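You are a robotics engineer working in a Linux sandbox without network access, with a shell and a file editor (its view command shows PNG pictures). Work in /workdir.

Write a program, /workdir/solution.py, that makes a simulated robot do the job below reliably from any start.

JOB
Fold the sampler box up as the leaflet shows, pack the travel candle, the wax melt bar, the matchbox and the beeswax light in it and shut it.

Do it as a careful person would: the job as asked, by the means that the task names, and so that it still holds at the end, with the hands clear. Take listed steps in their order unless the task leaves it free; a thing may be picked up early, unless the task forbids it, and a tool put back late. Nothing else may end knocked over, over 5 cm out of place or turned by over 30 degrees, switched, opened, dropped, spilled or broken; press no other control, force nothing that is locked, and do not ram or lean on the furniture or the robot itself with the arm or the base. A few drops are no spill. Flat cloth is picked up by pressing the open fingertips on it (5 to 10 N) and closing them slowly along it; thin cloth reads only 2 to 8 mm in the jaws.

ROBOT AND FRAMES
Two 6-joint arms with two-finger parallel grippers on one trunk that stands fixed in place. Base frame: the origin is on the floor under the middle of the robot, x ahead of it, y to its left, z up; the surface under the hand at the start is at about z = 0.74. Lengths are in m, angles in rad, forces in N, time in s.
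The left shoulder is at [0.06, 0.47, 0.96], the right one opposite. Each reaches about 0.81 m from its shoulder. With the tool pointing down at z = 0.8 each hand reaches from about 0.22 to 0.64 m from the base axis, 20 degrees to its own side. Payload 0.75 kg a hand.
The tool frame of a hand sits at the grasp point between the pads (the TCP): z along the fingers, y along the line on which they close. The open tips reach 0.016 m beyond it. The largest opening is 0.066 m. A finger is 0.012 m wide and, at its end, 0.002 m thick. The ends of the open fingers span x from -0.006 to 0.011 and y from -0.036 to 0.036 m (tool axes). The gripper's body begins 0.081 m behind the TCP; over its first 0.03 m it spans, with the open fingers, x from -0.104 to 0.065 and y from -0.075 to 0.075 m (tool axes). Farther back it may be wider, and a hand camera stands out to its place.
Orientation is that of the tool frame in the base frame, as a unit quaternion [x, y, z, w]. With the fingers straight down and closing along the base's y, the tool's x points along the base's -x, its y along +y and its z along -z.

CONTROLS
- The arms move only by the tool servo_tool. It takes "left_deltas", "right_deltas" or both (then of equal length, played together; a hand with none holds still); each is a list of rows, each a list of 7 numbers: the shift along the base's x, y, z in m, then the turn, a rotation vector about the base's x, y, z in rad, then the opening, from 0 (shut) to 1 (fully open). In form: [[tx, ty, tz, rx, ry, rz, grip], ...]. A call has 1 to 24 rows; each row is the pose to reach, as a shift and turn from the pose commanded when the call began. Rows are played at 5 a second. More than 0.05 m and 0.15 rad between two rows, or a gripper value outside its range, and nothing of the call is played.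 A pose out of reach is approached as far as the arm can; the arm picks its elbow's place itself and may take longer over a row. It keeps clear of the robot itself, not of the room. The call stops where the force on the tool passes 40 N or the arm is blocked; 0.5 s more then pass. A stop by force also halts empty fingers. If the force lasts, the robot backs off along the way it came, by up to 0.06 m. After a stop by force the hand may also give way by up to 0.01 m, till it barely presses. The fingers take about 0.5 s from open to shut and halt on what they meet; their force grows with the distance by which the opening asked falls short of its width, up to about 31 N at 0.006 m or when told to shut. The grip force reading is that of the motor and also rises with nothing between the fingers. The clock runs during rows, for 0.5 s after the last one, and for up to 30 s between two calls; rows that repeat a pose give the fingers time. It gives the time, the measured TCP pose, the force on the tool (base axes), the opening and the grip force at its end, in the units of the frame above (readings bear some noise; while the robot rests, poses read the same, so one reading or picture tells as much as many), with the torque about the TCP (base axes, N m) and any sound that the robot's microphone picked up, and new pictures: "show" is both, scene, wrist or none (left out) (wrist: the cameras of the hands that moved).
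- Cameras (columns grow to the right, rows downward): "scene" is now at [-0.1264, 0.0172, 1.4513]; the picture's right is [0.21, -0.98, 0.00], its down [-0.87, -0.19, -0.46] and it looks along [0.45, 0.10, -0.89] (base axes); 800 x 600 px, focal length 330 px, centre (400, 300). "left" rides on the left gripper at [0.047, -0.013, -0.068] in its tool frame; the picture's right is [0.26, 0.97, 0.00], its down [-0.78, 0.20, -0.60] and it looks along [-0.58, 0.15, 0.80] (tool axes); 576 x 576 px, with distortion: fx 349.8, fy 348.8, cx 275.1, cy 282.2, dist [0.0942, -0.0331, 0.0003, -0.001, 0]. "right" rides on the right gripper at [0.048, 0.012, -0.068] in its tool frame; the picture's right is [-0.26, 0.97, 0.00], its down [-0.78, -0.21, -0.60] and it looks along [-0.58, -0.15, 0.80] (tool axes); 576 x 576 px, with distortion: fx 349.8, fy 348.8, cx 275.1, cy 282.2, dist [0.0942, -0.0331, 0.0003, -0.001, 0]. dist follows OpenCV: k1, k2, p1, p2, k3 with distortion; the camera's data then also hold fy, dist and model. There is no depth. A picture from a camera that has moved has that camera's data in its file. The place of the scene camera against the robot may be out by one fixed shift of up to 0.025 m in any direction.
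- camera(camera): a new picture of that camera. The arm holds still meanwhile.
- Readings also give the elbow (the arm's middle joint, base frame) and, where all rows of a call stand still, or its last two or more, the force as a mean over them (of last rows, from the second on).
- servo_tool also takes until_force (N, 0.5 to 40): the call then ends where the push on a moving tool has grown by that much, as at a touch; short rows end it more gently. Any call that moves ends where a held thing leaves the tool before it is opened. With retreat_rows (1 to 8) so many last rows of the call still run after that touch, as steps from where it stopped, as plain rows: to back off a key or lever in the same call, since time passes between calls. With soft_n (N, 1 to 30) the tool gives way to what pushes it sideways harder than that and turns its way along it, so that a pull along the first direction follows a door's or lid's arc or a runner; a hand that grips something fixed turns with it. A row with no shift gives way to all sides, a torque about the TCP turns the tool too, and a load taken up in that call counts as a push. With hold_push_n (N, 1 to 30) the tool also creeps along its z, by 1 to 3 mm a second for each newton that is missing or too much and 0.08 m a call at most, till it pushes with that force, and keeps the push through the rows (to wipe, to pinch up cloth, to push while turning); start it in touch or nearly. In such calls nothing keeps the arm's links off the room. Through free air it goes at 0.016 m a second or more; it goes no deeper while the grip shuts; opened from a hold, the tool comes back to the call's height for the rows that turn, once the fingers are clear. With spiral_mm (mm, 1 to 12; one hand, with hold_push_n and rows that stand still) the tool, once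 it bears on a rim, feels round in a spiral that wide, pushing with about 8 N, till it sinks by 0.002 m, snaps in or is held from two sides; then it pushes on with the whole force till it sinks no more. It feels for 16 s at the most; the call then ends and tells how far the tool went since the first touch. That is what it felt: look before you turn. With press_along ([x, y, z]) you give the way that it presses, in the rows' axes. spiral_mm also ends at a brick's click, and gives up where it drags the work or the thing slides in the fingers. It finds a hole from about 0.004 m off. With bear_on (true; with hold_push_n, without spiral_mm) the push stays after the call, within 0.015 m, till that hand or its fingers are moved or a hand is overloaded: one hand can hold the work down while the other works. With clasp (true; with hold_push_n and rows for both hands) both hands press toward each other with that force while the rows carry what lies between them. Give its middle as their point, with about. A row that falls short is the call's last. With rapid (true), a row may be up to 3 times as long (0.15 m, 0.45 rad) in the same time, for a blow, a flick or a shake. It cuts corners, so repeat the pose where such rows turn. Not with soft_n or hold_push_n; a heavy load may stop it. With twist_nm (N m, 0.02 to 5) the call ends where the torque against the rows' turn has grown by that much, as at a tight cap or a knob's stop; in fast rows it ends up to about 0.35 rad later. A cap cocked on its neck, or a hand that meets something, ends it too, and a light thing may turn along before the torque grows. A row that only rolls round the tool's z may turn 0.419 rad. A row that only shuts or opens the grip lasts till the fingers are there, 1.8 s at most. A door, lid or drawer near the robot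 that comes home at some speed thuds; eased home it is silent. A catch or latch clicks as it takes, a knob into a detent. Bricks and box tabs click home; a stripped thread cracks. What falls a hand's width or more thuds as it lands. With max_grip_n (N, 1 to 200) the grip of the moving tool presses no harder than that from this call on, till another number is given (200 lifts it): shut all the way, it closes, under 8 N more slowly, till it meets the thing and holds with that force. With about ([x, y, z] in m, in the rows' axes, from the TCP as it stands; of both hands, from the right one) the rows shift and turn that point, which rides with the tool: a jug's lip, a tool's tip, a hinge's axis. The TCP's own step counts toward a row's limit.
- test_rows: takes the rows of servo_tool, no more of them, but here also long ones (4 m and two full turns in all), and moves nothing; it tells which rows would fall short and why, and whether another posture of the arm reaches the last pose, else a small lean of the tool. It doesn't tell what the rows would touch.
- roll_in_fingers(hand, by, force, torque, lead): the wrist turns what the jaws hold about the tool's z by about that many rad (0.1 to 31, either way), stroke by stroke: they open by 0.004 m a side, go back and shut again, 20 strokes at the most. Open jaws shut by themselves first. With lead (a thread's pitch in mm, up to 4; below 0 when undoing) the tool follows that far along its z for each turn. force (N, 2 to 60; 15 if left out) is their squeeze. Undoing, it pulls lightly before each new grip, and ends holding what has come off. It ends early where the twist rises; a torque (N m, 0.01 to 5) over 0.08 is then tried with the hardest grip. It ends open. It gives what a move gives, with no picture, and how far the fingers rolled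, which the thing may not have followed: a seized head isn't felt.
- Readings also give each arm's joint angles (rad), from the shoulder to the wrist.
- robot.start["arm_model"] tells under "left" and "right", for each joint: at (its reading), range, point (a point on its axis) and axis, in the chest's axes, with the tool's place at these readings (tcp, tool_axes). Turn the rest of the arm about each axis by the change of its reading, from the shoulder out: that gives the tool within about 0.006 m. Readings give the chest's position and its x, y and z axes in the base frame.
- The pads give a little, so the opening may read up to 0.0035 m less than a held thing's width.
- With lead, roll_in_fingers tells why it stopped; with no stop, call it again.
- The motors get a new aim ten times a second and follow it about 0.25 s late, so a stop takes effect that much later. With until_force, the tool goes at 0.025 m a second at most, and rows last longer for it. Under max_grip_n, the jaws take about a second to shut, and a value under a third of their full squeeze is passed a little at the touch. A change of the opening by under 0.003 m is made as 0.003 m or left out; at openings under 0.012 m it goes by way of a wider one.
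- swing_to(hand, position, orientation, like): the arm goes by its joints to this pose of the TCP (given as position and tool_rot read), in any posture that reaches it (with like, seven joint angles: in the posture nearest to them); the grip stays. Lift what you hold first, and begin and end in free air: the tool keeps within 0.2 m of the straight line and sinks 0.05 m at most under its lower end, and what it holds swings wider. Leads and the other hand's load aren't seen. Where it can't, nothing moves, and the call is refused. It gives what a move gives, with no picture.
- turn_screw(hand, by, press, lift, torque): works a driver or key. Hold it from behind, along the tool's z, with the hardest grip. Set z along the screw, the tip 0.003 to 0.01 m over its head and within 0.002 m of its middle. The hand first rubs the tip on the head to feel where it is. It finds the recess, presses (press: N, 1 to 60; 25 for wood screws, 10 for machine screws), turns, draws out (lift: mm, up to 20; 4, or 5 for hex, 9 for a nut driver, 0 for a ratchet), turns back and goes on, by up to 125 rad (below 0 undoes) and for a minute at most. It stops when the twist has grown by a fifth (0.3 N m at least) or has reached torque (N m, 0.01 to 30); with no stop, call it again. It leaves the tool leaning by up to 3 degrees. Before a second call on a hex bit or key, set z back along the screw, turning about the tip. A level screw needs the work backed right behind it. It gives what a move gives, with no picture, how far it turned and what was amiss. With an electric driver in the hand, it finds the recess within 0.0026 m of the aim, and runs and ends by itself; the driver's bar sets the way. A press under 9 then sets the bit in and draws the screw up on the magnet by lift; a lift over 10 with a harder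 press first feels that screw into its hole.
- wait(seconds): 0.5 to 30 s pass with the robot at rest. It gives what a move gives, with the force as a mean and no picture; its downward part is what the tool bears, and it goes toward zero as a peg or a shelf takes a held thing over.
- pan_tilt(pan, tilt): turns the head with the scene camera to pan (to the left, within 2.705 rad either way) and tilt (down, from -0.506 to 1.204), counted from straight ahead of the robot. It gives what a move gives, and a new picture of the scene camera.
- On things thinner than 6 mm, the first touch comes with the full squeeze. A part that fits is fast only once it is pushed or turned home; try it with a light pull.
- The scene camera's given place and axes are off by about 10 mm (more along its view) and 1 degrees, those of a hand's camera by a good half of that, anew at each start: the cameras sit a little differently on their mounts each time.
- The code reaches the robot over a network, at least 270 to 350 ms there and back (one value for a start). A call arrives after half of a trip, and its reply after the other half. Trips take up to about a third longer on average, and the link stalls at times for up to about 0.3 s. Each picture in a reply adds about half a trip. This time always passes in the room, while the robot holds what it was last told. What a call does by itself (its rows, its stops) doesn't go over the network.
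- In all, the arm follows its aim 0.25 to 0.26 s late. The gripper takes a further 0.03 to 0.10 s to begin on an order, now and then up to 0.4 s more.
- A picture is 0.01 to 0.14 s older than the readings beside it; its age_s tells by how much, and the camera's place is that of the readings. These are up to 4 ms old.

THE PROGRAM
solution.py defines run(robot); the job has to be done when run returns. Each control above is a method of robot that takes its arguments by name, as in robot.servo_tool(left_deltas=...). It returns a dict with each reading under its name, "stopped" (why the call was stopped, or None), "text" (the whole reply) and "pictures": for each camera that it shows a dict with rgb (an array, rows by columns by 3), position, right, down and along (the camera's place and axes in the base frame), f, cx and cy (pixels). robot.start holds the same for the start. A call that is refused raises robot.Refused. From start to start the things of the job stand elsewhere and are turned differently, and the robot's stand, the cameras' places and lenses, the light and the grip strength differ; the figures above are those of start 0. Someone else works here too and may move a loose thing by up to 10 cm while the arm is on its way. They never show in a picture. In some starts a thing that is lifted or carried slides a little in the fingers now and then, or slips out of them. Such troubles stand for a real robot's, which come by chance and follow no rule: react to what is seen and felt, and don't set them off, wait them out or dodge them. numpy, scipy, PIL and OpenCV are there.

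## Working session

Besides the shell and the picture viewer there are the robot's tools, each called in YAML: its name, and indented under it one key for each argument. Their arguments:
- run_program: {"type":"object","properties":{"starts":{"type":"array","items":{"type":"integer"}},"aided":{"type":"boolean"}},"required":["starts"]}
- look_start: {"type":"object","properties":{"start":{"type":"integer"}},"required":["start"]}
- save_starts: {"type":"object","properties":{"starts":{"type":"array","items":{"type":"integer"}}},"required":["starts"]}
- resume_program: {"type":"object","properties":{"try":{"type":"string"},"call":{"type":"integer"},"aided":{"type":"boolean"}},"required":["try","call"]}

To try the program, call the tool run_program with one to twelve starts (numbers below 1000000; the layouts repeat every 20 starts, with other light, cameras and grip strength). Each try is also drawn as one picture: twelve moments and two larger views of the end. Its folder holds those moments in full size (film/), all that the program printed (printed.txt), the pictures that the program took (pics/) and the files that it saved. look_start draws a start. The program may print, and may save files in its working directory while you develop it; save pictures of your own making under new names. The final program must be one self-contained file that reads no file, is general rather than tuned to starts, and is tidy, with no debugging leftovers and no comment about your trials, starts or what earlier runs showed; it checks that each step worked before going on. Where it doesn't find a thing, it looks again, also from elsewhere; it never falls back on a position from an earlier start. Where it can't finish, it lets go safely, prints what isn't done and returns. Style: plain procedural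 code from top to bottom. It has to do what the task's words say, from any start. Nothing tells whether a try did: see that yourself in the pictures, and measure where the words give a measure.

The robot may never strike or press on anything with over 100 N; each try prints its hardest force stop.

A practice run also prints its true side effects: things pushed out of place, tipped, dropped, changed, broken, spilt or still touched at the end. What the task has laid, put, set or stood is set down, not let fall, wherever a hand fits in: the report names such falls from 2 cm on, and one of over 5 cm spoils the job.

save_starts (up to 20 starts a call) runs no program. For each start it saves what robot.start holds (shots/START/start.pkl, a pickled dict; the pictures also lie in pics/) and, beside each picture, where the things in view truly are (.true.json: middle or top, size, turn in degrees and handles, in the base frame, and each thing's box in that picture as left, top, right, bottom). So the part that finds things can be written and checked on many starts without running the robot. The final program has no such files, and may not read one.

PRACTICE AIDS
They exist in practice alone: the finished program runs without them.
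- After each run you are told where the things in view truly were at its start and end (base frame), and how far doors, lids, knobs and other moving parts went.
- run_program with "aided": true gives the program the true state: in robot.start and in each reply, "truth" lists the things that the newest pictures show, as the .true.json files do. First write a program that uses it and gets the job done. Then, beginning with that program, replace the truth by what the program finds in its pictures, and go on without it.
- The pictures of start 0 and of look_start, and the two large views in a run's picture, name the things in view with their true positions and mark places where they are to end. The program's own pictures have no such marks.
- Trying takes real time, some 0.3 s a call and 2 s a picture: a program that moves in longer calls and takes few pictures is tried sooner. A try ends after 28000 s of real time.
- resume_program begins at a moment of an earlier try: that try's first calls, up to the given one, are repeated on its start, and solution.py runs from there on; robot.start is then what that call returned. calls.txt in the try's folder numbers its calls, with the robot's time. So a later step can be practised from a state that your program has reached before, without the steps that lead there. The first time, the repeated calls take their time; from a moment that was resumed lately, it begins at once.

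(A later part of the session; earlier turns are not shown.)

```bash
cd /workdir; sed -n 456,530p dev/main.py; sed -n 656,720p dev/main.py; sed -n 788,802p dev/main.py; sed -n 848,1216p dev/main.py
```

```text
# ---------------------------------------------------------------- the box

# The box frame lies on the table under the middle of the bottom: y points to the lid, z up.
CARD = 0.0028
SIDE_X, WALL_Y, EAR_Y, WALL_TOP, LID_Y, FLAP_Y, WING_X = 0.0864, 0.0815, 0.0782, 0.1308, 0.1306, 0.2835, 0.0821
SIDE_HEIGHT, WALL_WIDTH = 0.0496, 0.0068


def make_panels():
    """Each panel's parent, hinge point, hinge axis and outline in the flat blank (parents first)."""
    def mirrored(half):
        return half + [(-x, y) for x, y in half[::-1]]

    panels = {
        "bottom": (None, (0, 0), (1, 0), mirrored([(86.4, -81.5), (86.4, 81.5)])),
        "front": ("bottom", (0, -81.5), (-1, 0), mirrored([(88.2, -130.8), (88.2, -85.5), (86.4, -81.5)])),
        "top": ("front", (0, -130.8), (-1, 0), mirrored([(86, -137.6), (88.2, -130.8)])),
        "inner": ("top", (0, -137.6), (-1, 0), mirrored([(30.1, -185.8), (32.1, -188.8), (63.3, -188.8), (65.3, -185.8),
                                                       (81.2, -185.8), (84.2, -137.6)])),
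        "back": ("bottom", (0, 81.5), (1, 0), mirrored([(86.7, 81.5), (86.7, 130.6)])),
        "lid": ("back", (0, 130.6), (1, 0), mirrored([(82.1, 130.6), (82.1, 283.5)])),
        "flap": ("lid", (0, 283.5), (1, 0), mirrored([(77.8, 283.5), (65.7, 324.9)])),
    }
    for s in (1, -1):
        for name, parent, point, axis, outline in (
                ("side", "bottom", (86.4, 0), (0, -s), [(86.4, -78.2), (136, -78.2), (136, 78.2), (86.4, 78.2)]),
                ("front ear", ("side", s), (0, -78.2), (-1, 0), [(90.1, -139.4), (123.9, -139.4), (134.1, -119.4), (134.1, -78.2), (90.1, -78.2)]),
                ("back ear", ("side", s), (0, 78.2), (1, 0), [(90.1, 78.2), (134.1, 78.2), (134.1, 114.6), (124, 134.5), (90.1, 134.5)]),
                ("wing", "lid", (82.1, 0), (0, -s), [(82.1, 136), (90, 138.2), (96, 141.9), (106.8, 152.7), (115.8, 166.9), (123.3, 182.2),
                                                     (123.3, 261.3), (82.1, 277.8)])):
            panels[name, s] = (parent, (s * point[0], point[1]), axis, [(s * x, y) for x, y in outline][::s])
    return {name: dict(parent=parent, point=np.r_[np.array(point) / 1000, CARD / 2], axis=np.r_[axis, 0.0], outline=np.array(outline) / 1000)
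            for name, (parent, point, axis, outline) in panels.items()}


PANELS = make_panels()
NAMES = list(PANELS)
EARS = list(product(("front ear", "back ear"), (1, -1)))


def make_edges():
    """Points along all panel edges: panel, the panel whose hinge the edge is (or -1), place, direction."""
    slots = [np.array([(s * 29.3, -78.2), (s * 29.3, -73.6), (s * 66.1, -73.6), (s * 66.1, -78.2)][::s]) / 1000 for s in (1, -1)]
    rows = []
    for index, name in enumerate(NAMES):
        hinges = [k for k, other in enumerate(NAMES) if k and (other == name or PANELS[other]["parent"] == name)]
        for outline in [PANELS[name]["outline"]] + (slots if name == "bottom" else []):
            for a, b in zip(outline, np.roll(outline, -1, 0)):
                n = max(1, int(np.linalg.norm(b - a) / 0.003))
                for k in range(n):
                    point = a + (b - a) * (k + 0.5) / n
                    on = [h for h in hinges if abs(np.cross(PANELS[NAMES[h]]["axis"], np.r_[point, 0] - PANELS[NAMES[h]]["point"])[2]) < 2e-4]
                    rows.append((index, on[0] if on else -1, *point, CARD / 2, *unit(b - a), 0))
    rows = np.array(rows)
    return rows[:, 0].astype(int), rows[:, 1].astype(int), rows[:, 2:5], rows[:, 5:8]


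EDGES = make_edges()


def box_frame():
    x, y, yaw = S["box"]
    return np.array([x, y, TABLE]), rot([0, 0, yaw])


def fold(angles):
    """Rotation and shift of every panel from the flat blank into the base frame."""
    origin, axes = box_frame()
    frames = {None: (axes, origin)}
    for name, panel in PANELS.items():
        R, t = frames[panel["parent"]]
        step = rot(panel["axis"] * np.radians(angles.get(name, 0.0)))
        frames[name] = (R @ step, t + R @ (panel["point"] - step @ panel["point"]))
    return np.array([frames[name][0] for name in NAMES]), np.array([frames[name][1] for name in NAMES])

    return ((found - 0.3) * np.where(edges["crease"], 0.4, 1.0)).sum() + 0.15 * card[covered > 0].sum()


def scan_angles(view, angles, unknown):
    """The angles of some hinges, each within a range, that explain the picture best."""
    card = cv2.resize(likeness(view, "box").astype(np.float32), None, fx=0.25, fy=0.25, interpolation=cv2.INTER_AREA)
    angles = dict(angles)
    chains = [[name for name in unknown if NAMES.index(name) in family([root])] for root in unknown]
    for chain in [chain for chain in chains if not any(set(chain) < set(other) for other in chains)]:
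        def vote(trial):
            return agreement(view, card, {**angles, **dict(zip(chain, trial))}, family(chain))

        step = (2.0, 5.0, 9.0)[len(chain) - 1]
        trials = sorted(product(*[np.arange(unknown[name][0], unknown[name][1] + 0.1, step) for name in chain]), key=vote)[-4:]
        while step > 2:
            step /= 2
            trials = [max(trial + step * np.array(list(product((-1, 0, 1), repeat=len(chain)))), key=vote) for trial in trials]
        angles.update(zip(chain, max(trials, key=vote)))
    return angles


def share_found(counts):
    return counts[:, 0].sum() / max(counts[:, 1].sum(), 30)


def merit(fit):
    return fit[3]


def best_fit(view, angles, loose, first, panels=None):
    """The best of several fits that begin at different places."""
    if first:
        return fit_box(view, angles, {}, np.zeros(6), LOOSE, (40, 30, 30, 22, 22, 15, 10, 6, 4, 3, 2))
    fits = {}
    for dx, dy in product((0, -0.01, 0.01), repeat=2):
        x = fit_box(view, angles, {}, np.r_[0, 0, 0, dx, dy, 0], TIGHT, (24, 16, 10, 6), panels)[0]
        if all(np.linalg.norm(x[3:] - other) > 0.001 for other in fits):
            fits[tuple(x[3:])] = fit = fit_box(view, angles, loose, x, TIGHT, (8, 5, 3, 2), panels)
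            if share_found(fit[2]) > 0.96:
                break
    return max(fits.values(), key=merit)


def read_box(hand, view, unknown=None, first=False):
    """Correct the box's place and angles and the hand's pose from a view; tells whether it shows them well enough.

    Unknown gives the range to search for hinges that may stand anywhere; the others that have been bent are roughly known."""
    unknown = unknown or {}
    loose = {name: 8.0 if name in unknown else 1.5 for name in NAMES if name in unknown or abs(S["angles"].get(name, 0.0)) > 3}
    fits = [best_fit(view, S["angles"], loose, first)]
    if unknown and share_found(fits[0][2]) < 0.96:
        x, angles = best_fit(view, S["angles"], loose, first, np.setdiff1d(range(len(NAMES)), family(unknown)))[:2]
        for guess in (corrected(view, x), view):
            fits.append(best_fit(view, scan_angles(guess, angles, unknown), loose, first))
            if share_found(max(fits, key=merit)[2]) > 0.88:
                break
    x, angles, counts, _ = max(fits, key=merit)
    if share_found(counts) < (0.8 if first else 0.6) or any(counts[family([name]), 0].sum() < 8 for name in unknown):
        return False
    twist, move_by = x[:3] * [1, 1, 0], x[3:6] * UP
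    S["box"] = np.r_[view["tcp"][:2] + rot(-x[2] * UP)[:2, :2] @ (S["box"][:2] - view["tcp"][:2] - x[3:5]), S["box"][2] - x[2]]
    S["angles"], S["shift"][hand], S["twist"][hand] = angles, S["shift"][hand] + move_by, rot(twist) @ S["twist"][hand]
    return True




def look(hand, unknown=None, first=False):
    """Read the box with a hand's camera, searching the picture where it is not as expected; tells whether it was seen."""
    view, before = hand_view(hand), S["box"]
    if read_box(hand, view, unknown, first):
        return True
    S["box"] = find_box(view, before, 0.12, 16)[0]
    if read_box(hand, view, unknown, first):
        return True
    S["box"] = before
    return False


def calibrate(sights):

X, Y = np.array([1.0, 0.0, 0.0]), np.array([0.0, 1.0, 0.0])


def slant(toward_x, toward_y, camera_side):
    """Tool orientation with the fingers pointing down, leaning by so many degrees toward x and y."""
    return tool([np.tan(np.radians(toward_x)), np.tan(np.radians(toward_y)), -1], camera_side)


def lean(heading, degrees):
    """Tool orientation with both fingertips level, leaning toward a heading (degrees from x) and the camera on the other side."""
    way = np.array([np.cos(np.radians(heading)), np.sin(np.radians(heading)), 0])
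    return tool(polar(way, degrees - 90), -way)


def tip_corners(opening):
    half = opening * OPENING / 2
    return np.array([(x, s * y, 0.016) for x in (-0.002, 0.0079) for y in (half, half + 0.0021) for s in (1, -1)])


def at(point, R, opening=0.0, lead=None):
    """Tool pose with the fingertips over a point of the box frame and their lowest corner at its height.

    With lead, the low corner that lies farthest that way takes the place of the tips' middle."""
    corners = tip_corners(opening) @ R.T
    offset = corners.mean(0) if lead is None else corners[(corners @ (lead - UP)).argmax()].copy()
    offset[2] = corners[:, 2].min()
    origin, axes = box_frame()
    return origin + axes @ (point - offset), axes @ R


def frame(name, angles):
    """A panel's rotation and shift into the base frame once some hinges are turned."""
    return [part[NAMES.index(name)] for part in fold({**S["angles"], **angles})]


def spot(name, point, angles):
    """Where a point of the flat blank lies in the box frame once some hinges are turned."""
    (origin, axes), (R, t) = box_frame(), frame(name, angles)
    return (R @ point + t - origin) @ axes


def outward(name):
    """The way from a panel's hinge to its free edge in the flat blank."""
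    return np.cross(UP, PANELS[name]["axis"])


def polar(out, degrees):
    a = np.radians(degrees)
    return out * np.cos(a) + UP * np.sin(a)


def swing(hand, a, b):
    """Poses on the straight way from a to b, with the wrist rolling the way that its range allows."""
    def upright(z):
        return rot(np.cross(-UP, z) / np.sinc(np.arccos(min(1.0, -z[2])) / np.pi))

    def heading(p, R):
        inward = bearing(p - shoulder(hand)) + np.pi
        return inward + wrap(bearing(upright(R[:, 2]).T @ R[:, 0]) - inward)

    first, last, path = heading(*a), heading(*b), []
    n = 1 + int(max(np.linalg.norm(b[0] - a[0]) / 0.03, np.hypot(last - first, np.linalg.norm(b[1][:, 2] - a[1][:, 2])) / 0.12))
    for k in np.arange(1, n + 1) / n:
        R = upright(unit(a[1][:, 2] + k * (b[1][:, 2] - a[1][:, 2]))) @ rot((first + k * (last - first) - np.pi) * UP) @ DOWN
        path.append((a[0] + k * (b[0] - a[0]), R))
    return path


def travel(hand, where, opening=None, height=0.11):
    """Go to a pose by way of a height that clears the card."""
    start = goal(hand)
    over_start, over_end = [(np.r_[p[:2], max(p[2], TABLE + height)], R) for p, R in (start, where[:2])]
    rise = between(start, over_start) if over_start[0][2] - start[0][2] > 1e-3 else []
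    rest = swing(hand, over_start, over_end) + (between(over_end, where) if over_end[0][2] - where[0][2] > 1e-3 else [])
    drive({hand: rise + [point + (S["grip"][hand] if opening is None else opening,) for point in rest]})


def push(hand, stroke, **options):
    """Play poses, each with the force (box frame) that the hand is to exert there; a holding hand pushes back."""
    axes = box_frame()[1]
    paths = {hand: [pushing(hand, where, axes @ force) for where, force in stroke]}
    for other, (held, down) in S["holding"].items():
        paths[other] = []
        for where, force in stroke:
            back = -0.65 * axes @ (force * [1, 1, 0])
            paths[other].append(pushing(other, held, back - down * UP, np.cross(where[0] - held[0], back) * UP))
    drive(paths, touch=True, **options)


def watch(hand, point, R, unknown=None, opening=1.0, height=0.11):
    """Look at the box with the fingertips at a point of its frame, and from farther back where it is not seen."""
    before = S["box"]
    for back in (0.0, 0.04, 0.02):
        travel(hand, at(point - back * R[:, 2], R), opening, height)
        if look(hand, unknown):
            break
    else:
        raise Failed("the box is not seen")
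    if np.linalg.norm(S["box"][:2] - before[:2]) > 0.03:
        raise Failed("the box has moved")


def hold(hand, point, R, force=14.0, opening=1.0):
    """Press a flat panel on the table with the fingertips."""
    watch(hand, point + 0.08 * UP, R, opening=opening)
    settle(hand, at(point + 0.004 * UP, R, opening))
    push(hand, [(at(point, R, opening), 0 * UP), (at(point, R, opening), -force * UP)])
    S["holding"] = {hand: (at(point, R, opening), force)}


def let_go(way=0.04 * UP):
    """Lift the holding hand off the card and draw it away (box frame)."""
    holding, S["holding"] = S["holding"], {}
    for hand in holding:
        p, R = pose(hand)
        drive({hand: [(p, R), (p + 0.02 * UP, R), (p + box_frame()[1] @ way, R)]})


def withdraw(hand, way):
    """Take the push off a hand and draw it away (box frame)."""
    p, R = pose(hand)
    push(hand, [((p + box_frame()[1] @ way * share, R), 0 * UP) for share in (0, 0.4, 1)])
    anchor(hand, S["side"][hand])


def pad(point, R, opening, out):
    """Tool pose with the low corner of the outer finger's pad at a point of the box frame."""
    way = np.sign(R[:, 1] @ out) * R[:, 1]
    corner = R @ [0.0079 if R[2, 0] < 0 else -0.002, 0, 0.016] + way * opening * OPENING / 2
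    origin, axes = box_frame()
    return origin + axes @ (point - corner), axes @ R, opening


def pry(hand, name, edge, R, end, over=20.0, narrow=0.5, squeeze=6.5, stride=0.005):
    """Crease flat card: press a fingertip against a panel's cut edge and carry the edge up briskly by friction.

    End gives the angles that the hinges are to reach."""
    out, start = outward(name), {hinge: S["angles"].get(hinge, 0.0) for hinge in end}
    height = spot(name, edge, {})[2]

    def tip(share, gap=0.0, above=0.0):
        angles = {hinge: start[hinge] + share * (end[hinge] - start[hinge]) for hinge in end}
        slope = sum(angles.values())
        turned = np.interp(slope, (12, 50), (0, over))
        bite = np.interp(slope, (55, 90), (np.clip(height, 0, 0.008), 0.016))
        point = spot(name, edge, angles) - bite * polar(out, 82 + turned) + gap * out + above * UP
        where = pad(point, turn(PANELS[name]["axis"], turned) @ R, np.interp(slope, (40, 70), (1, narrow)), out)
        return where, -np.interp(slope, (32, 70), (squeeze, 2)) * out

    down = 6 * UP * (height < 0.008)
    travel(hand, tip(0, 0.007, 0.02)[0][:2], 1, 0.11)
    settle(hand, tip(0, 0.007, 0.004)[0][:2])
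    stroke = [(tip(0, 0.007)[0], 0 * UP)]
    stroke += [(tip(0, gap)[0], -share * squeeze * out - down) for gap, share in ((0.007, 0), (0.004, 0.2), (0, 0.6), (0, 1))]
    push(hand, stroke)
    if down.any():
        p, R1 = pose(hand)
        error = (p + tip_corners(1) @ R1.T)[:, 2].min() - TABLE
        S["shift"][hand] = S["shift"][hand] - min(error, 0.004) * (error > -0.0045) * UP
    length = np.linalg.norm(spot(name, edge, end) - spot(name, edge, {}))
    ways = np.r_[0.004, 0.012, np.arange(0.02, length, stride), length]
    push(hand, [(tip(0)[0], -squeeze * out - 0.4 * down)] + [tip(way / length) for way in ways])
    withdraw(hand, 0.05 * UP + 0.015 * out)


def sweep(hand, name, edge, R, end, press=2.0, dwell=6.0):
    """Push a lifted panel over with the shut fingers and keep it there till the crease has set."""
    out, start = outward(name), S["angles"][name]
    face = 111.5 - np.degrees(np.arctan2(-R[:, 2] @ out, -R[2, 2]))

    def tip(angle, gap=0.0):
        point = spot(name, edge, {name: angle}) - np.interp(angle, (60, 100), (0.016, 0.01)) * polar(out, max(angle, face)) + gap * out
        return at(np.r_[point[:2], max(point[2], 0.002)], R, 0, -out)

    travel(hand, tip(start, 0.012), 0, 0.08)
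    settle(hand, tip(start, 0.005), 0.002)
    stroke = [(tip(angle), 1.5 * k * polar(out, angle + 90)) for k, angle in zip(np.linspace(0, 1, 12), np.linspace(start, end, 12))]
    push(hand, stroke + [(tip(end), stroke[-1][1] - k * press * UP) for k in (0.3, 0.6, 1)])
    call("wait", seconds=dwell)
    push(hand, [(tip(end), 0 * UP), (tip(end - 15), 0 * UP)])
    withdraw(hand, 0.06 * polar(out, 55))


def swing_ear(hand, name, end):
    """Take an ear of a raised side between the fingers and turn it inward about its hinge."""
    s, start = name[1], S["angles"].get(name, 0.0)
    along, rest = -1 if name[0] == "front ear" else 1, S["angles"]["side", s]

    def grip(angle, wall=89.0, height=0.0):
        (R, t), (R1, _) = [frame(name, {name: turned, ("side", s): wall}) for turned in (angle, max(angle, -15))]
        return R @ [s * (0.126 + height), along * (EAR_Y + 0.04), CARD / 2] + t, tool(-s * R1[:, 0], along * R1[:, 1])

    travel(hand, grip(start, rest, 0.035), 0.4, 0.085)
    settle(hand, grip(start, rest, 0.03), 0.0015)
    stroke, start = [grip(start, rest, 0.015), grip(start, rest)], max(start, -15)
    drive({hand: stroke + [grip(start, rest), grip(start, rest) + (0,), grip(start), grip(start)]}, touch=True, max_grip_n=10)
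    push(hand, [(grip(angle), 0 * UP) for angle in np.linspace(start, end, 21)])
    call("wait", seconds=3)
    back = 0.6 * end - 2
    push(hand, [(grip(angle), 0 * UP) for angle in np.linspace(end, back, 6)])
    drive({hand: [grip(back) + (0.3,)] * 3 + [grip(back, height=z) for z in (0.025, 0.05)]}, max_grip_n=200)


def way_to(target):
    """The shift and turn from the box's place to another."""
    return np.r_[target[:2] - S["box"][:2], wrap(target[2] - S["box"][2])]


def shares(change):
    return np.linspace(0, 1, 3 + int(np.abs(change * [1, 1, 0.2]).max() / 0.012))[1:]


def drag(contacts, target):
    """Slide the blank to a place on the table under the fingertips of both hands, given as point, orientation and force."""
    held = {}
    for hand, (point, R, force) in contacts.items():
        watch(hand, point + 0.09 * UP, R)
        settle(hand, at(point + 0.004 * UP, R, 1), 0.002)
        held[hand] = at(point, R, 1)
        push(hand, [(held[hand], -share * force * UP) for share in (0, 1, 1)])
    first, start, sent = np.array([pose(hand)[0] for hand in HANDS]), S["box"], np.zeros(3)

    def moved(p, R, change):
        middle, turned = start * [1, 1, 0], rot(change[2] * UP)
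        return middle + change * [1, 1, 0] + turned @ (p - middle), turned @ R

    for _ in range(3):
        change = way_to(target)
        drive({hand: [pushing(hand, moved(*held[hand], sent + share * change), -contacts[hand][2] * UP) for share in shares(change)]
               for hand in HANDS}, touch=True)
        sent, now = sent + change, np.array([pose(hand)[0] for hand in HANDS])
        yaw = wrap(bearing(now[1] - now[0]) - bearing(first[1] - first[0]))
        S["box"] = np.r_[now.mean(0)[:2] - rot(yaw * UP)[:2, :2] @ (first.mean(0)[:2] - start[:2]), start[2] + yaw]
        if np.abs(way_to(target) * [1, 1, 0.2]).max() < 0.004:
            break
    drive({hand: [(p + z * UP, R) for z in (0, 0.03, 0.06)] for hand, (p, R) in zip(HANDS, map(pose, HANDS))})


def raise_front(hand):
    """Push the lifted strip upright with the shut fingers and fold its end over the ears; the tips stay on one spot of it."""
    front, bent = angle_of("front"), angle_of("top") + angle_of("inner")

    def behind(front, bent, reach=0.03, gap=0.002):
        top = min(0.84 * bent, 90)
        point = spot("inner", np.array([0, -0.1376 - reach, -gap]), {"front": front, "top": top, "inner": bent - top})
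        return pad(np.r_[point[:2], max(point[2], 0.012)], slant(0, np.interp(front + bent, (90, 180), (50, 15)), S["near"] * X), 0, -Y)

    travel(hand, behind(front, bent, 0.055, 0.032)[:2], 0)
    settle(hand, behind(front, bent, 0.04, 0.026)[:2], 0.002)
    stroke = [(behind(front, bent, 0.03, 0.018), 0 * UP)]
    for share in np.linspace(0, 1, 8):
        angles = front + share * (88 - front), bent + min(8, 40 * share)
        stroke.append((behind(*angles, gap=max(0.002, 0.01 - 0.03 * share)), 2 * polar(-Y, sum(angles) + 90)))
    for angle in np.linspace(bent + 8, 132, 11)[1:]:
        stroke.append((behind(np.interp(angle, (30, 80), (89, 86)), angle), np.interp(angle, (30, 90), (2.5, 4)) * polar(Y, -angle) + Y))
    push(hand, stroke)
    call("wait", seconds=3)
    withdraw(hand, mm(0, -20, 60))
    S["angles"].update(front=52.0, top=50.0, inner=24.0)


def roll(hand):
    """Hold the front wall up with one finger and bring the inner wall down against the ears with the other."""
    start = S["angles"]["front"]

    def behind(front, gap=0.0):
        return pad(spot("front", np.array([0, 0.012 - WALL_TOP, -gap]), {"front": front}), slant(0, 50, S["near"] * X), 1, -Y)

    def astride(lean_by, y, z):
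        angle = np.radians(lean_by)
        width = (y + 0.083) / np.cos(angle) if lean_by >= 0 else (y + 0.083) * np.cos(angle) + (z - 0.051) * np.sin(angle)
        return pad(np.array([0, y, z]), slant(0, lean_by, S["near"] * X), max(0, width / OPENING), Y)

    def go(keys, force, **options):
        push(hand, [(astride(lean_by, y / 1000, z / 1000), force) for lean_by, y, z in keys], **options)

    travel(hand, behind(start, 0.015)[:2], 1)
    settle(hand, behind(start, 0.008)[:2], 0.002)
    push(hand, [(behind(front), 3 * k * Y) for k, front in zip(np.linspace(0, 1, 7), np.linspace(start, 88, 7))])
    go([(43, -46, 74), (36, -45, 65), (28, -44, 59), (20, -43, 53)], 2.5 * Y - UP)
    go([(12, -43, 47), (5, -44, 41)], 1.5 * Y - 2 * UP)
    go([(0, -46, 36), (-3, -49, 31)], 0.5 * Y - 3 * UP)
    let_go(mm(0, 60, 90))
    go([(-4, -51, 26), (-5, -54, 21), (-6, -57, 17), (-6, -60, 13)], -3 * UP)
    go([(-6, -64, 11), (-6, -68, 9)], -1.5 * UP)
    go([(-6, -72, 8), (-5, -80, 8), (-5, -83, 8), (-5, -83, 8)], 0 * UP)
    go([(-2, -83, 7), (2, -83, 6), (2, -83, 6)], -6 * UP)
    go([(2, -83, 6)] * 5, -8 * UP, max_grip_n=5)
    p, R = pose(hand)
    push(hand, [((p, R, opening), 0 * UP) for opening in (0.2, 0.25, 0.3, 0.3)], max_grip_n=200)
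    withdraw(hand, 0.07 * UP)


def seat(hand):
    """Press the rolled wall down so that its tabs are fully home."""
    R = slant(0, 0, -Y)
    travel(hand, at(mm(0, -76, 70), R), 0)
    settle(hand, at(mm(0, -76, 58), R))
    push(hand, [(at(mm(0, -76, 52), R), -force * UP) for force in (0, 4, 8, 12, 12, 12)])
    withdraw(hand, 0.04 * UP)


def fork(name, point, angles, camera_side, back=0.0):
    """Tool pose with a point of a panel between the pads and the fingers pointing at its hinge."""
    (R, t), out = frame(name, angles), outward(name)
    return R @ (point + back * out + CARD / 2 * UP) + t, tool(-R @ out, box_frame()[1] @ camera_side)


def clamp(hand, name, point, camera_side, tilt=0.0, force=0.0):
    """Grip a standing wall from above, leaning along it, and bear down on it."""
    p, R = fork(name, point, {}, camera_side)
    R = turn(R[:, 1], tilt) @ R
    travel(hand, (p + 0.045 * UP, R), 0.5)
    settle(hand, (p + 0.036 * UP, R), 0.0015)
    drive({hand: [(p + z * UP, R) for z in (0.02, 0.01, 0)]})
    shut_fingers(hand, 22)
    if force:
        push(hand, [((p, R), -share * force * UP) for share in (0, 0.5, 1)])
        S["holding"] = {hand: ((p, R), force)}


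def unclamp(hand):
    S["holding"] = {}
    p, R = pose(hand)
    drive({hand: [(p, R)] + [(p, R, 0.45)] * 3 + [(p + z * R[:, 2] / R[2, 2], R) for z in (0.02, 0.045)]}, max_grip_n=200)


def carry(hand, name, point, camera_side, target):
    """Grip a standing wall from above and slide the box to a place on the table."""
    clamp(hand, name, point, camera_side)
    start, change, path = S["box"], way_to(target), []
    for share in shares(change):
        S["box"] = start + share * change
        path.append(fork(name, point, {}, camera_side))
    drive({hand: path})
    unclamp(hand)


def lift_lid(hand, end=66.0):
    """Take the lid by its flap and bend the back wall up, pulling so that the lid stays straight."""
    start, flap = S["angles"].get("back", 0.0), S["angles"]["flap"]

    def grip(angle, back=0.0):
        angles = {"back": angle, "flap": flap}
        return fork("flap", np.array([0, 0.308, 0]), angles, S["near"] * X, back)

    travel(hand, grip(start, 0.04), 0.5)
    settle(hand, grip(start, 0.034), 0.0015)
    drive({hand: [grip(start, 0.02), grip(start, 0.01), grip(start)]})
    shut_fingers(hand, 15)
    push(hand, [(grip(angle), min(2.5, angle / 2) * polar(Y, angle)) for angle in np.linspace(start, end, 14)])
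    call("wait", seconds=3)
    rest = 0.5 * end
    push(hand, [(grip(angle), 0 * UP) for angle in np.linspace(end, rest, 6)])
    drive({hand: [grip(rest) + (0.5,)] * 3 + [grip(rest, 0.025), grip(rest, 0.05)]}, max_grip_n=200)


def lid_tip(angle, gap=0.0):
    """Pose of the shut fingers behind the lid's end, for the sum of the back wall's and the lid's angles."""
    angles = {"back": min(angle, 89.0), "lid": max(angle - 89.0, 0.0)}
    R = slant(0, np.interp(angle, (70, 160), (-55, -38)), Y)
    face = 110.0 - np.degrees(np.arctan2(-R[1, 2], -R[2, 2]))
    point = spot("lid", np.array([0, FLAP_Y, 0]), angles) - np.interp(angle, (120, 170), (0.035, 0.045)) * polar(Y, max(angle, face)) + gap * Y
    return at(point, R, 0, -Y)


# ---------------------------------------------------------------- the things to pack
```

```bash
cd /workdir; sed -n 1216,1783p dev/main.py
```

```text
# Where each thing goes: how far from the box's middle away from the robot and to its left.
SLOTS = {"wax melt bar": (0.031, -0.031), "matchbox": (-0.042, 0.033), "travel candle": (-0.042, -0.024), "beeswax light": (0.040, 0.029)}
GRASP_Z, CARRY_Z = 0.021, 0.081


def side_of(hand):
    return 1 if hand == "left" else -1


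def hand_for(name):
    return "left" if S["items"][name][1] > 0.03 else "right"


def park(*hands, height=0.146):
    for hand in hands:
        k = side_of(hand)
        travel(hand, (np.array([0.41, 0.27 * k, TABLE + height]), slant(0, -10 * k, Y * k)), 1, height - 0.036)


def make_way(*hands):
    """Park those of some hands that are over the middle of the table."""
    park(*[hand for hand in hands if goal(hand)[0][1] * side_of(hand) < 0.25])


def step_aside():
    """Raise both hands out of the scene camera's way."""
    paths = {}
    for hand in HANDS:
        p, R = goal(hand)
        above = (np.r_[p[:2], max(p[2], TABLE + 0.13)], R)
        paths[hand] = between((p, R), above) + swing(hand, above, (np.array([0.33, 0.44 * side_of(hand), TABLE + 0.27]), DOWN))
    drive(paths)


def survey(view, names):
    """Find things on the table, first in a view of the scene camera and then with the head turned to either side."""
    missing = list(names)
    for pan in (None, -0.45, 0.45, 0.0):
        if pan is not None:
            call("pan_tilt", pan=pan, tilt=HEAD_TILT)
            view = scene_view()
        for name in list(missing):
            place = find_item(view, name, np.r_[MAP_CENTRE, 0], 0.62)
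            if place is not None:
                S["items"][name] = place
                missing.remove(name)
        if pan is None and not missing:
            return
    if missing:
        raise Failed(f"the {missing[0]} is not seen")


def grasps(hand, name, place):
    """Ways to take a thing, the handiest first: tool orientation, width, and the turn that it is off by."""
    centre, options = np.r_[place[:2], TABLE + GRASP_Z], []
    others = [(S["items"][other][:2], ITEMS[other]["radius"]) for other in S["items"] if other != name]
    inward, pivot = unit(np.r_[shoulder(hand)[:2] - place[:2], 0]), S["arm"][hand]["point"][1]
    for (angle, width), skew, flip in product(ITEMS[name]["grips"], (0, 12, -12, 24, -24), (0, 180)):
        if skew and width > 0.045:
            continue
        level = turn(UP, np.degrees(place[2]) + angle + skew + flip - 90) @ DOWN
        tips = [centre[:2] + s * (width / 2 + 0.012) * level[:2, 1] for s in (1, -1)]
        cost = abs(skew) / 6 + 0.4 * (1 - level[:, 0] @ inward) + 3 * (width > ITEMS[name]["grips"][0][1])
        cost += 6 * sum(np.linalg.norm(tip - other) < radius + 0.006 for tip in tips for other, radius in others)
        for tilt, sideways in product((0, 12, -12, 24, -24, 35, -35), (0, 10, -10)):
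            R = level @ turn(Y, tilt) @ turn(X, sideways)
            if np.linalg.norm(centre - 0.2 * R[:, 2] - pivot) < 0.59:
                body = centre + np.array([[-0.14, 0, -0.12], [0, 0.09, -0.09], [0, -0.09, -0.09], [0.075, 0, -0.09]]) @ R.T
                crowded = ((body[:, 0] > 0.58) & (on_map(S["room"], body) < 0.01)).sum()
                options.append((cost + abs(tilt) / 8 + abs(sideways) / 2 + 5 * crowded, R, width, skew))
    return [option[1:] for option in sorted(options, key=lambda option: option[0])]


def choose_grasp(hand, name, place):
    """The handiest grasp that the arm reaches without straightening its wrist."""
    start, centre = goal(hand), np.r_[place[:2], TABLE + GRASP_Z]
    for grasp in grasps(hand, name, place)[:25]:
        above = (centre - 0.1 * grasp[0][:, 2], grasp[0])
        try:
            steps = plan(hand, swing(hand, start, above) + between(above, (centre, grasp[0])))
        except Failed:
            continue
        if min(abs(step[1][4]) for step in steps[-5:]) > 0.2:
            return grasp
    raise Failed(f"the {name} is out of reach")


def spy(hand, name, reach):
    """Look for a thing near where it was with a hand's camera; tells how far off it is, or None."""
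    last = S["items"][name]
    place = find_item(hand_view(hand), name, last, reach)
    if place is None:
        return None
    place[2] = last[2] + wrap(place[2] - last[2], np.radians(ITEMS[name]["period"])) * (ITEMS[name]["period"] > 1)
    S["items"][name] = place
    return np.linalg.norm((place - last) * [1, 1, 0.03])


def holds(hand, width):
    return abs(S["reply"][hand + "_width"] + 0.0015 - width) < 0.006


def pick(hand, name):
    """Close in on a thing by sight and grip it."""
    height = 0.1
    for _ in range(6):
        R, width, skew = choose_grasp(hand, name, S["items"][name])
        centre = np.r_[S["items"][name][:2], TABLE + GRASP_Z]
        if height > 0.05:
            travel(hand, (centre - height * R[:, 2], R), 1)
        else:
            drive({hand: swing(hand, goal(hand), (centre - height * R[:, 2], R))})
        off = spy(hand, name, 0.14 if height > 0.05 else 0.03)
        if off is None and height > 0.05:
            raise Failed(f"the {name} is not where it was")
        if off is not None and height < 0.05 and off < 0.012:
            break
        height = 0.1 if off is None or off > 0.04 else 0.04
    else:
        raise Failed(f"the {name} is not seen clearly")
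    centre = np.r_[S["items"][name][:2], TABLE + GRASP_Z + 0.012 * abs(R[2, 1])]
    settle(hand, (centre - 0.036 * R[:, 2], R), 0.002)
    opening = min(1.0, (width + (0.012 if skew else 0.022)) / OPENING)
    drive({hand: [(centre - back * R[:, 2], R, opening) for back in (0.036, 0.024, 0.012, 0, 0)]})
    shut_fingers(hand, 14)
    if not holds(hand, width):
        raise Failed(f"the {name} is not gripped")
    S["load"] = dict(hand=hand, name=name, R=R, width=width)


def release(hand, wider):
    """Open the fingers a little where they are and lift them clear."""
    (p, R), opening = pose(hand), min(1.0, (S["reply"][hand + "_width"] + wider) / OPENING)
    drive({hand: [(p, R, opening)] * 3 + [(p + z * UP, R) for z in (0.015, 0.035, 0.06) if p[2] < TABLE + 0.2]}, max_grip_n=200)


def check_load():
    if not holds(S["load"]["hand"], S["load"]["width"]):
        name, S["load"] = S["load"]["name"], None
        raise Failed(f"the {name} has slipped from the fingers")


def set_down(p, R):
    """Lower the held thing till it stands, and let go of it."""
    hand, name = S["load"]["hand"], S["load"]["name"]
    drive({hand: between(goal(hand), (p + 0.012 * UP, R), 0.02)}, touch=True)
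    drive({hand: [(p + z * UP, R) for z in (0.012, 0.006, 0.001, -0.004, -0.004)]}, touch=True)
    check_load()
    if pose(hand)[0][2] > p[2] + 0.009:
        raise Failed(f"something is in the {name}'s way")
    S["load"], S["items"][name] = None, np.r_[p[:2], S["items"][name][2]]
    release(hand, 0.0105)


def free_spot(hand, name, nearest, farthest):
    """The next place where a thing is in nothing's way, within some distances from a hand's shoulder."""
    spots = np.array(list(product(np.arange(0.28, 0.62, 0.01), side_of(hand) * np.arange(0.1, 0.66, 0.01))))
    gaps = [on_map(S["room"], spots) + 0.01, on_map(S["busy"], spots) - 0.005]
    gaps += [np.linalg.norm(spots - place[:2], axis=1) - ITEMS[other]["radius"] - 0.005 for other, place in S["items"].items() if other != name]
    tight = np.maximum(0.025 + ITEMS[name]["radius"] - np.array(gaps), 0).sum(0)
    reach = np.linalg.norm(spots - shoulder(hand)[:2], axis=1)
    awkward = np.abs(reach - np.clip(reach, nearest, farthest))
    return spots[(np.linalg.norm(spots - S["items"][name][:2], axis=1) + 30 * (tight + awkward)).argmin()]


def put_aside():
    """Stand the held thing on a free spot, turned so that it is easy to take again."""
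    hand, name, R = S["load"]["hand"], S["load"]["name"], S["load"]["R"]
    leaning = R[2, 2] > -0.995
    p = np.r_[free_spot(hand, name, *((0.55, 0.575) if leaning else (0.28, 0.55))), TABLE + GRASP_Z + 0.012 * abs(R[2, 1])]
    away, facing = p - shoulder(hand), R[:, 2] if leaning else -R[:, 0]
    change = bearing(away) - bearing(facing)
    R = rot(change * UP) @ R
    S["items"][name][2] += change
    height = CARRY_Z if S["angles"] else 0.055
    travel(hand, (np.r_[p[:2], TABLE + height], R), None, height)
    set_down(p, R)


def slot(name, height):
    """The tool's pose over a thing's place in the box."""
    origin, axes = box_frame()
    return origin + axes @ [-S["near"] * SLOTS[name][0], -S["near"] * SLOTS[name][1], height], axes @ slant(0, 0, S["near"] * X)


def is_packed(name):
    origin, axes = box_frame()
    return np.all(np.abs((S["items"][name][:2] - origin[:2]) @ axes[:2, :2]) < (0.073, 0.063))


# ---------------------------------------------------------------- the job

HEAD_TILT, TRIES = 1.0, 4
# Where the box stands for each part of the work: ahead of the robot, and toward the hand at its front wall.
SIDES_AT, FRONT_AT, WINGS_AT, PACKING_AT = (0.407, 0.086), (0.412, -0.025), (0.405, 0.135), (0.39, 0.0)


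def roles():
    """The hand at the front wall, the hand at the lid, and the way along the box's x toward the robot."""
    return HANDS[S["near"] < 0], HANDS[S["near"] > 0], S["near"]


def station(place):
    return np.array([place[0], place[1] * S["near"], np.pi * (S["near"] > 0)])


def angle_of(name):
    return S["angles"].get(name, 0.0)


def scene_box():
    """A view of the scene camera with the hands out of its way, and the box's place in it."""
    step_aside()
    for _ in range(2):
        view = scene_view()
        place, score = find_box(view, S["box"], 0.15, 40) if S["angles"] else find_box(view, np.array([0.43, 0, 0]), 0.3, 180)
        if score > 0.4:
            return view, place
    raise Failed("the box is not seen")


def find_blank():
    """Find the flat blank, and set both arms and the scene camera right by it."""
    S["scene"] = np.zeros(6)
    call("pan_tilt", pan=0.0, tilt=HEAD_TILT)
    S["box"] = first = scene_box()[1]
    S["near"] = 1 if np.cos(first[2]) < 0 else -1
    sights = []
    for hand, way in zip(roles(), (-1, 1)):
        k = side_of(hand)
        p, R = at(np.array([0, way * 0.195, 0.145]), slant(0, 0, way * Y))
        away = (p - shoulder(hand)) * [1, 1, 0]
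        tour = [(p - unit(away) * max(np.linalg.norm(away) - 0.54, 0), R)]
        tour += [(mm(x, k * y, 140) + TABLE * UP, slant(toward_x, k * toward_y, camera_side)) for x, y, toward_x, toward_y, camera_side in (
            (390, 130, 0, 0, -X), (430, 140, 0, -45, -X), (440, 40, 0, -30, -k * Y), (420, 80, 0, 20, -X), (350, 60, 25, 15, -X))]
        for where in tour:
            travel(hand, where, 1)
            if look(hand, first=True):
                (origin, axes), (p, R) = box_frame(), pose(hand)
                sights.append((hand, joints(hand), (p - origin) @ axes, axes.T @ R))
                calibrate(sights)
        if sum(sight[0] == hand for sight in sights) < 3:
            raise Failed(f"the {hand} camera does not show the blank")
        park(hand)
    view, second = scene_box()
    if np.abs((second - first) * [1, 1, 0.2]).max() > 0.012:
        raise Failed("the blank has moved")
    S["scene"] = fit_box(view, {}, {}, np.r_[0, 0, 0, S["box"][:2] - second[:2], 0], (0.01, 0.01, 0.07, 0.02, 0.02, 0.015), (8, 6, 4, 3, 2, 2))[0]
    view = corrected(view, S["scene"])
    survey(view, ITEMS)
    S["room"] = map_room(view)
    change = way_to(station(SIDES_AT))
    S["busy"] = clearance(footprint(box_parts(), [S["box"] + share * change for share in shares(change)] + [station(FRONT_AT)]))


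def clear_away(name):
    """Move a thing aside where it lies in the way of the folding."""
    if on_map(S["busy"], S["items"][name]) < ITEMS[name]["radius"] + 0.012:
        hand = hand_for(name)
        pick(hand, name)
        put_aside()
        if spy(hand, name, 0.05) is None:
            raise Failed(f"the {name} is not where it was put")


def bring(place):
    """Slide the box to where the next step is within reach of both hands."""
    (f, b, n), target = roles(), station(place)
    start, sent, weights = S["box"], None, np.array([1, 1, 0.2])
    for near_enough in (0.009, 0.009, 0.009, 0.012, 0.015, 0.02):
        if angle_of("inner") > 75:
            hand, point, R = f, mm(75 * n, -70, 135), slant(0, 0, n * X)
        elif angle_of(("side", n)) > 75:
            hand, point, R = b, mm(50 * n, 90, 115), slant(0, -5, Y)
        else:
            hand, point, R = f, mm(0, -120, 90), slant(0, 10, -Y)
        make_way(b if hand == f else f)
        watch(hand, point, R)
        if np.abs(way_to(target) * weights).max() < near_enough:
            return
        if angle_of("inner") > 75:
            carry(f, "front", mm(0, -112, 0), n * X, target)
        elif angle_of(("side", n)) > 75:
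            carry(b, ("side", n), mm(124 * n, 40, 0), Y, target)
        else:
            followed = 1.0 if sent is None else np.clip(-way_to(start) * weights @ sent / (sent @ sent), 0.6, 1.0)
            start, sent = S["box"], way_to(target) / followed * weights
            drag({b: (mm(0, 200, 2.8), slant(0, -10, Y), 7), f: (mm(0, -120, 2.8), R, 10)}, start + sent / weights)
    raise Failed("the box does not slide to its place")


def crease(hand, name, edge, R, view, end=80.0, over=20.0):
    """Pry a flat panel up till it stays high enough for a finger to get behind it."""
    for _ in range(7):
        watch(hand, *view, unknown={name: (0, 110)})
        if angle_of(name) >= 28:
            return
        pry(hand, name, edge, R, {name: end}, over, 0.5, 8.5 if angle_of(name) < 4 else 6.5)
    raise Failed(f"the panel {name} does not lift")


def bend(hand, name, edge, R, view, wanted, end, press, ear=None):
    """Bend a creased panel over, farther and harder each time, till it springs back no more than to the wanted angle."""
    for more in (0, 4, 8):
        if angle_of(name) < wanted:
            sweep(hand, name, edge, R, end + more, press * (1 + more / 16), 4)
            watch(hand, *view, unknown={name: (20, 120), **({ear: (-45, 0)} if ear else {})})
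    if angle_of(name) < wanted - 4:
        raise Failed(f"the panel {name} does not stay up")


def raise_sides():
    f, b, n = roles()
    near, near_edge, near_R = ("side", n), mm(136 * n, 25, 0), slant(-8 * n, -18, Y)
    far, far_edge, far_R = ("side", -n), mm(-136 * n, -15, 0), slant(8 * n, 25, -Y)
    near_view, far_view = (mm(105 * n, 100, 80), near_R), (mm(-105 * n, -90, 80), far_R)
    bring(SIDES_AT)
    if angle_of(far) < 28:
        park(f)
        hold(b, mm(30 * n, 35, 2.8), lean(90 + 10 * n, -28), 13)
        crease(f, far, far_edge, far_R, far_view)
        park(f)
        let_go()
    if angle_of(near) < 78:
        park(b)
        hold(f, mm(-45 * n, -12, 2.8), lean(270, -33), 12)
        crease(b, near, near_edge, near_R, near_view)
        bend(b, near, near_edge, near_R, near_view, 82, 143, 14, ("back ear", n))
        S["angles"]["front ear", n] = angle_of(("back ear", n))
        park(b)
        let_go()
    park(f)
    hold(b, mm(30 * n, 35, 2.8), lean(90 + 10 * n, -28), 10)
    crease(f, far, far_edge, far_R, far_view)
    bend(f, far, far_edge, slant(0, 25, -Y), far_view, 82, 143, 11, ("front ear", -n))
    S["angles"]["back ear", -n] = angle_of(("front ear", -n))
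    park(f)
    let_go()
    park(b)


def fold_ears(end):
    f, b, n = roles()
    hand, holder, way = (f, b, -1) if end == "front" else (b, f, 1)
    ears = [(end + " ear", s) for s in (n, -n)]
    view = mm(0, 135 * way, 115), slant(0, 0, way * Y)
    bring(SIDES_AT if end == "front" else FRONT_AT)
    park(hand)
    hold(holder, mm(0, 190 if end == "front" else -160, 2.8), lean(90 * way, 20), 10)
    watch(hand, *view, unknown={ear: (-50, 110) for ear in ears})
    for ear in ears:
        for angle in (152, 158, 162):
            if angle_of(ear) < 79:
                swing_ear(hand, ear, angle)
                watch(hand, *view, unknown={ear: (0, 110)})
        if angle_of(ear) < 74:
            raise Failed(f"the {end} ears do not stay in")
    park(hand)
    let_go()
    park(holder)


def roll_front():
    f, b, n = roles()
    edge, R = mm(0, -185.8, 0), slant(0, 8, n * X)
    bring(FRONT_AT)
    park(f)
    hold(b, mm(0, 35, 2.8), lean(90, -34), 13, 0)
    for _ in range(8):
        view = np.array([0.088 * n, spot("inner", edge, {})[1] / 2 - 0.04, 0.115]), slant(-15 * n, 0, n * X)
        watch(f, *view, unknown=dict.fromkeys(("front", "top", "inner"), (0, 72)), height=0.13)
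        if angle_of("front") > 38 and angle_of("top") + angle_of("inner") > 58:
            break
        if angle_of("front") > 15:
            raise_front(f)
        else:
            pry(f, "inner", edge, R, dict(front=60, top=16, inner=10), 0, 1, 6.5 if spot("inner", edge, {})[2] < 0.005 else 5.5, 0.012)
    else:
        raise Failed("the front wall does not come up")
    S["clicks"] = 0
    roll(f)
    park(b)
    if not S["clicks"]:
        raise Failed("the inner wall's tabs have not clicked home")
    S["angles"].update(front=90.0, top=88.0, inner=91.0)
    watch(f, mm(0, -76, 110), slant(0, 0, -Y))
    seat(f)


def fold_wings():
    f, b, n = roles()
    bring(WINGS_AT)
    if angle_of(("wing", n)) < 88:
        park(f)
        hold(b, mm(-45 * n, 235, 2.8), lean(90, -30), 14)
        edge, R = mm(123.3 * n, 205, 0), slant(-8 * n, 20, -Y)
        view = mm(95 * n, 130, 90), R
        crease(f, ("wing", n), edge, R, view)
        bend(f, ("wing", n), edge, R, view, 88, 156, 1)
        park(f)
        let_go()
    park(b)
    hold(f, mm(30 * n, 195, 2.8), lean(270, -32), 15, 0.6)
    edge, view = mm(-10 * n, 324.9, 0), (mm(-20 * n, 370, 80), slant(0, -25, Y))
    crease(b, "flap", edge, slant(0, -10, n * X), view, 70, 0)
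    bend(b, "flap", edge, slant(0, -30, n * X), view, 58, 112, 0)
    edge, R = mm(-123.3 * n, 235, 0), slant(8 * n, -25, Y)
    view = mm(-95 * n, 310, 80), R
    crease(b, ("wing", -n), edge, R, view)
    bend(b, ("wing", -n), edge, slant(0, -28, Y), view, 88, 150, 1)
    park(b)
    let_go()
    park(f)


def pack(name):
    if is_packed(name):
        return
    hand = hand_for(name)
    bring(PACKING_AT)
    make_way(*HANDS)
    for _ in range(3):
        pick(hand, name)
        if S["load"]["R"][2, 2] < -0.995 and S["load"]["width"] == ITEMS[name]["grips"][0][1]:
            break
        put_aside()
    else:
        raise Failed(f"the {name} cannot be taken upright")
    travel(hand, slot(name, CARRY_Z), None, CARRY_Z)
    check_load()
    if not look(hand):
        raise Failed("the box is not seen")
    settle(hand, slot(name, CARRY_Z), 0.002)
    set_down(*slot(name, CARD + GRASP_Z))
    if spy(hand, name, 0.04) is None or not is_packed(name):
        raise Failed(f"the {name} is not seen in the box")


def raise_lid():
    f, b, n = roles()
    view = mm(115 * n, 220, 175), slant(-15 * n, -10, n * X)
    bring(PACKING_AT)
    for _ in range(3):
        park(f)
        watch(b, *view, unknown={"back": (0, 90), "lid": (0, 60)}, height=0.19)
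        if spot("lid", mm(0, 283.5, 0), {})[2] > 0.035:
            return
        watch(f, mm(60 * n, -20, 120), slant(0, 20, Y))
        clamp(f, ("side", n), mm(128 * n, 30, 0), Y, 30, 10)
        watch(b, mm(30 * n, 300, 120), slant(-15 * n, -10, n * X), unknown={"flap": (30, 110)})
        lift_lid(b)
        unclamp(f)
    raise Failed("the lid does not come up")


def lower_lid():
    f, b, n = roles()
    start = angle_of("back") + 0.75 * angle_of("lid")
    watch(f, mm(60 * n, -80, 120), slant(0, 20, Y))
    clamp(f, ("side", n), mm(128 * n, -45, 0), Y, 40, 10)
    travel(b, lid_tip(start, 0.06), 0, 0.19)
    settle(b, lid_tip(start, 0.01), 0.003)
    push(b, [(lid_tip(angle), polar(Y, angle + 90)) for angle in np.linspace(start, 115, 20)])
    unclamp(f)
    park(f)
    push(b, [(lid_tip(angle), polar(Y, angle + 90)) for angle in np.linspace(115, 166, 14)])
    call("wait", seconds=3)
    push(b, [(lid_tip(angle), 0 * UP) for angle in np.linspace(166, 135, 8)])
    withdraw(b, mm(0, 70, 30))
    S["angles"].update(back=87.0, lid=65.0)


def see_flap():
    """Look at the lowered lid from the front; tells the sum of its angles and whether the flap is behind the front wall."""
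    watch(roles()[0], mm(0, -145, 90), lean(90, 42), unknown={"lid": (30, 95), "flap": (30, 110)}, height=0.13)
    end = spot("flap", mm(0, 324.9, 0), {})
    return angle_of("back") + angle_of("lid"), end[1] > -0.078 and end[2] < 0.05


def tuck_flap():
    f, b, n = roles()
    R = lean(90, 42)

    def tip(total, flap, gap=0.0):
        point = spot("flap", np.array([0, FLAP_Y + 0.02, -gap]), {"lid": total - angle_of("back"), "flap": flap})
        return at(point - 0.0066 * UP, R, 0.5, Y)

    if see_flap()[1]:
        return
    watch(b, mm(0, 140, 110), lean(-90, 30), opening=0.6, height=0.13)
    travel(b, at(mm(0, 110, 25), lean(-90, 30), 0.6, -Y), 0.6)
    push(b, [(at(mm(0, y, 25), lean(-90, 30), 0.6, -Y), 0 * UP) for y in (100, 92, 86, 82, 80, 80)])
    total, flap = see_flap()[0], angle_of("flap")
    travel(f, tip(total, flap, 0.025), 0.5, 0.09)
    settle(f, tip(total, flap, 0.008), 0.002)
    keys = np.array([(total, flap), (min(total, 156) / 2 + 78, 92), (162, 104), (169, 104)])
    steps = np.vstack([np.linspace(a, b, 4, endpoint=False) for a, b in zip(keys, keys[1:])] + [keys[-1:]] * 2)
    push(f, [(tip(*step), min(k / 2, 1.5) * Y) for k, step in enumerate(steps)])
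    withdraw(f, mm(0, -40, 12))
    withdraw(b, mm(0, 40, 30))
    park(b)
    if not see_flap()[1]:
        raise Failed("the flap is not behind the front wall")


def press_lid():
    f, R = roles()[0], lean(90, 15)
    travel(f, at(mm(0, -55, 110), R, 0.6), 0.6, 0.13)
    push(f, [(at(mm(0, -55, z), R, 0.6), -force * UP) for z, force in ((100, 0), (88, 0), (76, 1), (64, 2), (52, 3), (52, 6), (52, 6))])
    call("wait", seconds=2)
    withdraw(f, 0.06 * UP)
    S["angles"].update(back=90.0, lid=90.0, flap=90.0)
    watch(f, mm(0, -145, 90), lean(90, 42), unknown={"lid": (60, 95)}, height=0.13)
    if angle_of("back") + angle_of("lid") < 176:
        raise Failed("the lid stays ajar")


def recover():
    """Put down what is held, take both hands off the box and find everything again."""
    S["holding"] = {}
    if S["load"] and holds(S["load"]["hand"], S["load"]["width"]):
        drive({S["load"]["hand"]: [pose(S["load"]["hand"])]})
        put_aside()
    S["load"] = None
    for hand in HANDS:
        release(hand, 0.014)
    if "room" in S:
        view, S["box"] = scene_box()
        survey(view, [name for name in ITEMS if name not in S["items"] or not is_packed(name)])


def attempt(robot, step, *arguments):
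    """Do a step, starting it afresh where it fails; tells whether it got done."""
    for tries in range(TRIES):
        try:
            if tries:
                recover()
            step(*arguments)
            return True
        except (Failed, robot.Refused) as trouble:
            print(f"{step.__name__.replace('_', ' ')}: {trouble}")
    return False


STEPS = [("finding the blank and the things", find_blank),
         *[(f"moving the {name} out of the way", clear_away, name) for name in SLOTS],
         ("raising the sides", raise_sides),
         ("folding in the front ears", fold_ears, "front"),
         ("folding in the back ears", fold_ears, "back"),
         ("rolling the front wall", roll_front),
         ("folding the lid's wings and flap", fold_wings),
         *[(f"packing the {name}", pack, name) for name in SLOTS],
         ("raising the lid", raise_lid),
         ("lowering the lid", lower_lid),
         ("tucking in the flap", tuck_flap),
         ("pressing the lid shut", press_lid)]


def run(robot):
    begin(robot)
    for index, (_, *step) in enumerate(STEPS):
        if not attempt(robot, *step):
            attempt(robot, recover)
            print("Not done:", ", ".join(entry[0] for entry in STEPS[index:]))
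            return
    attempt(robot, step_aside)
    print("The box is folded, packed and shut.")
```

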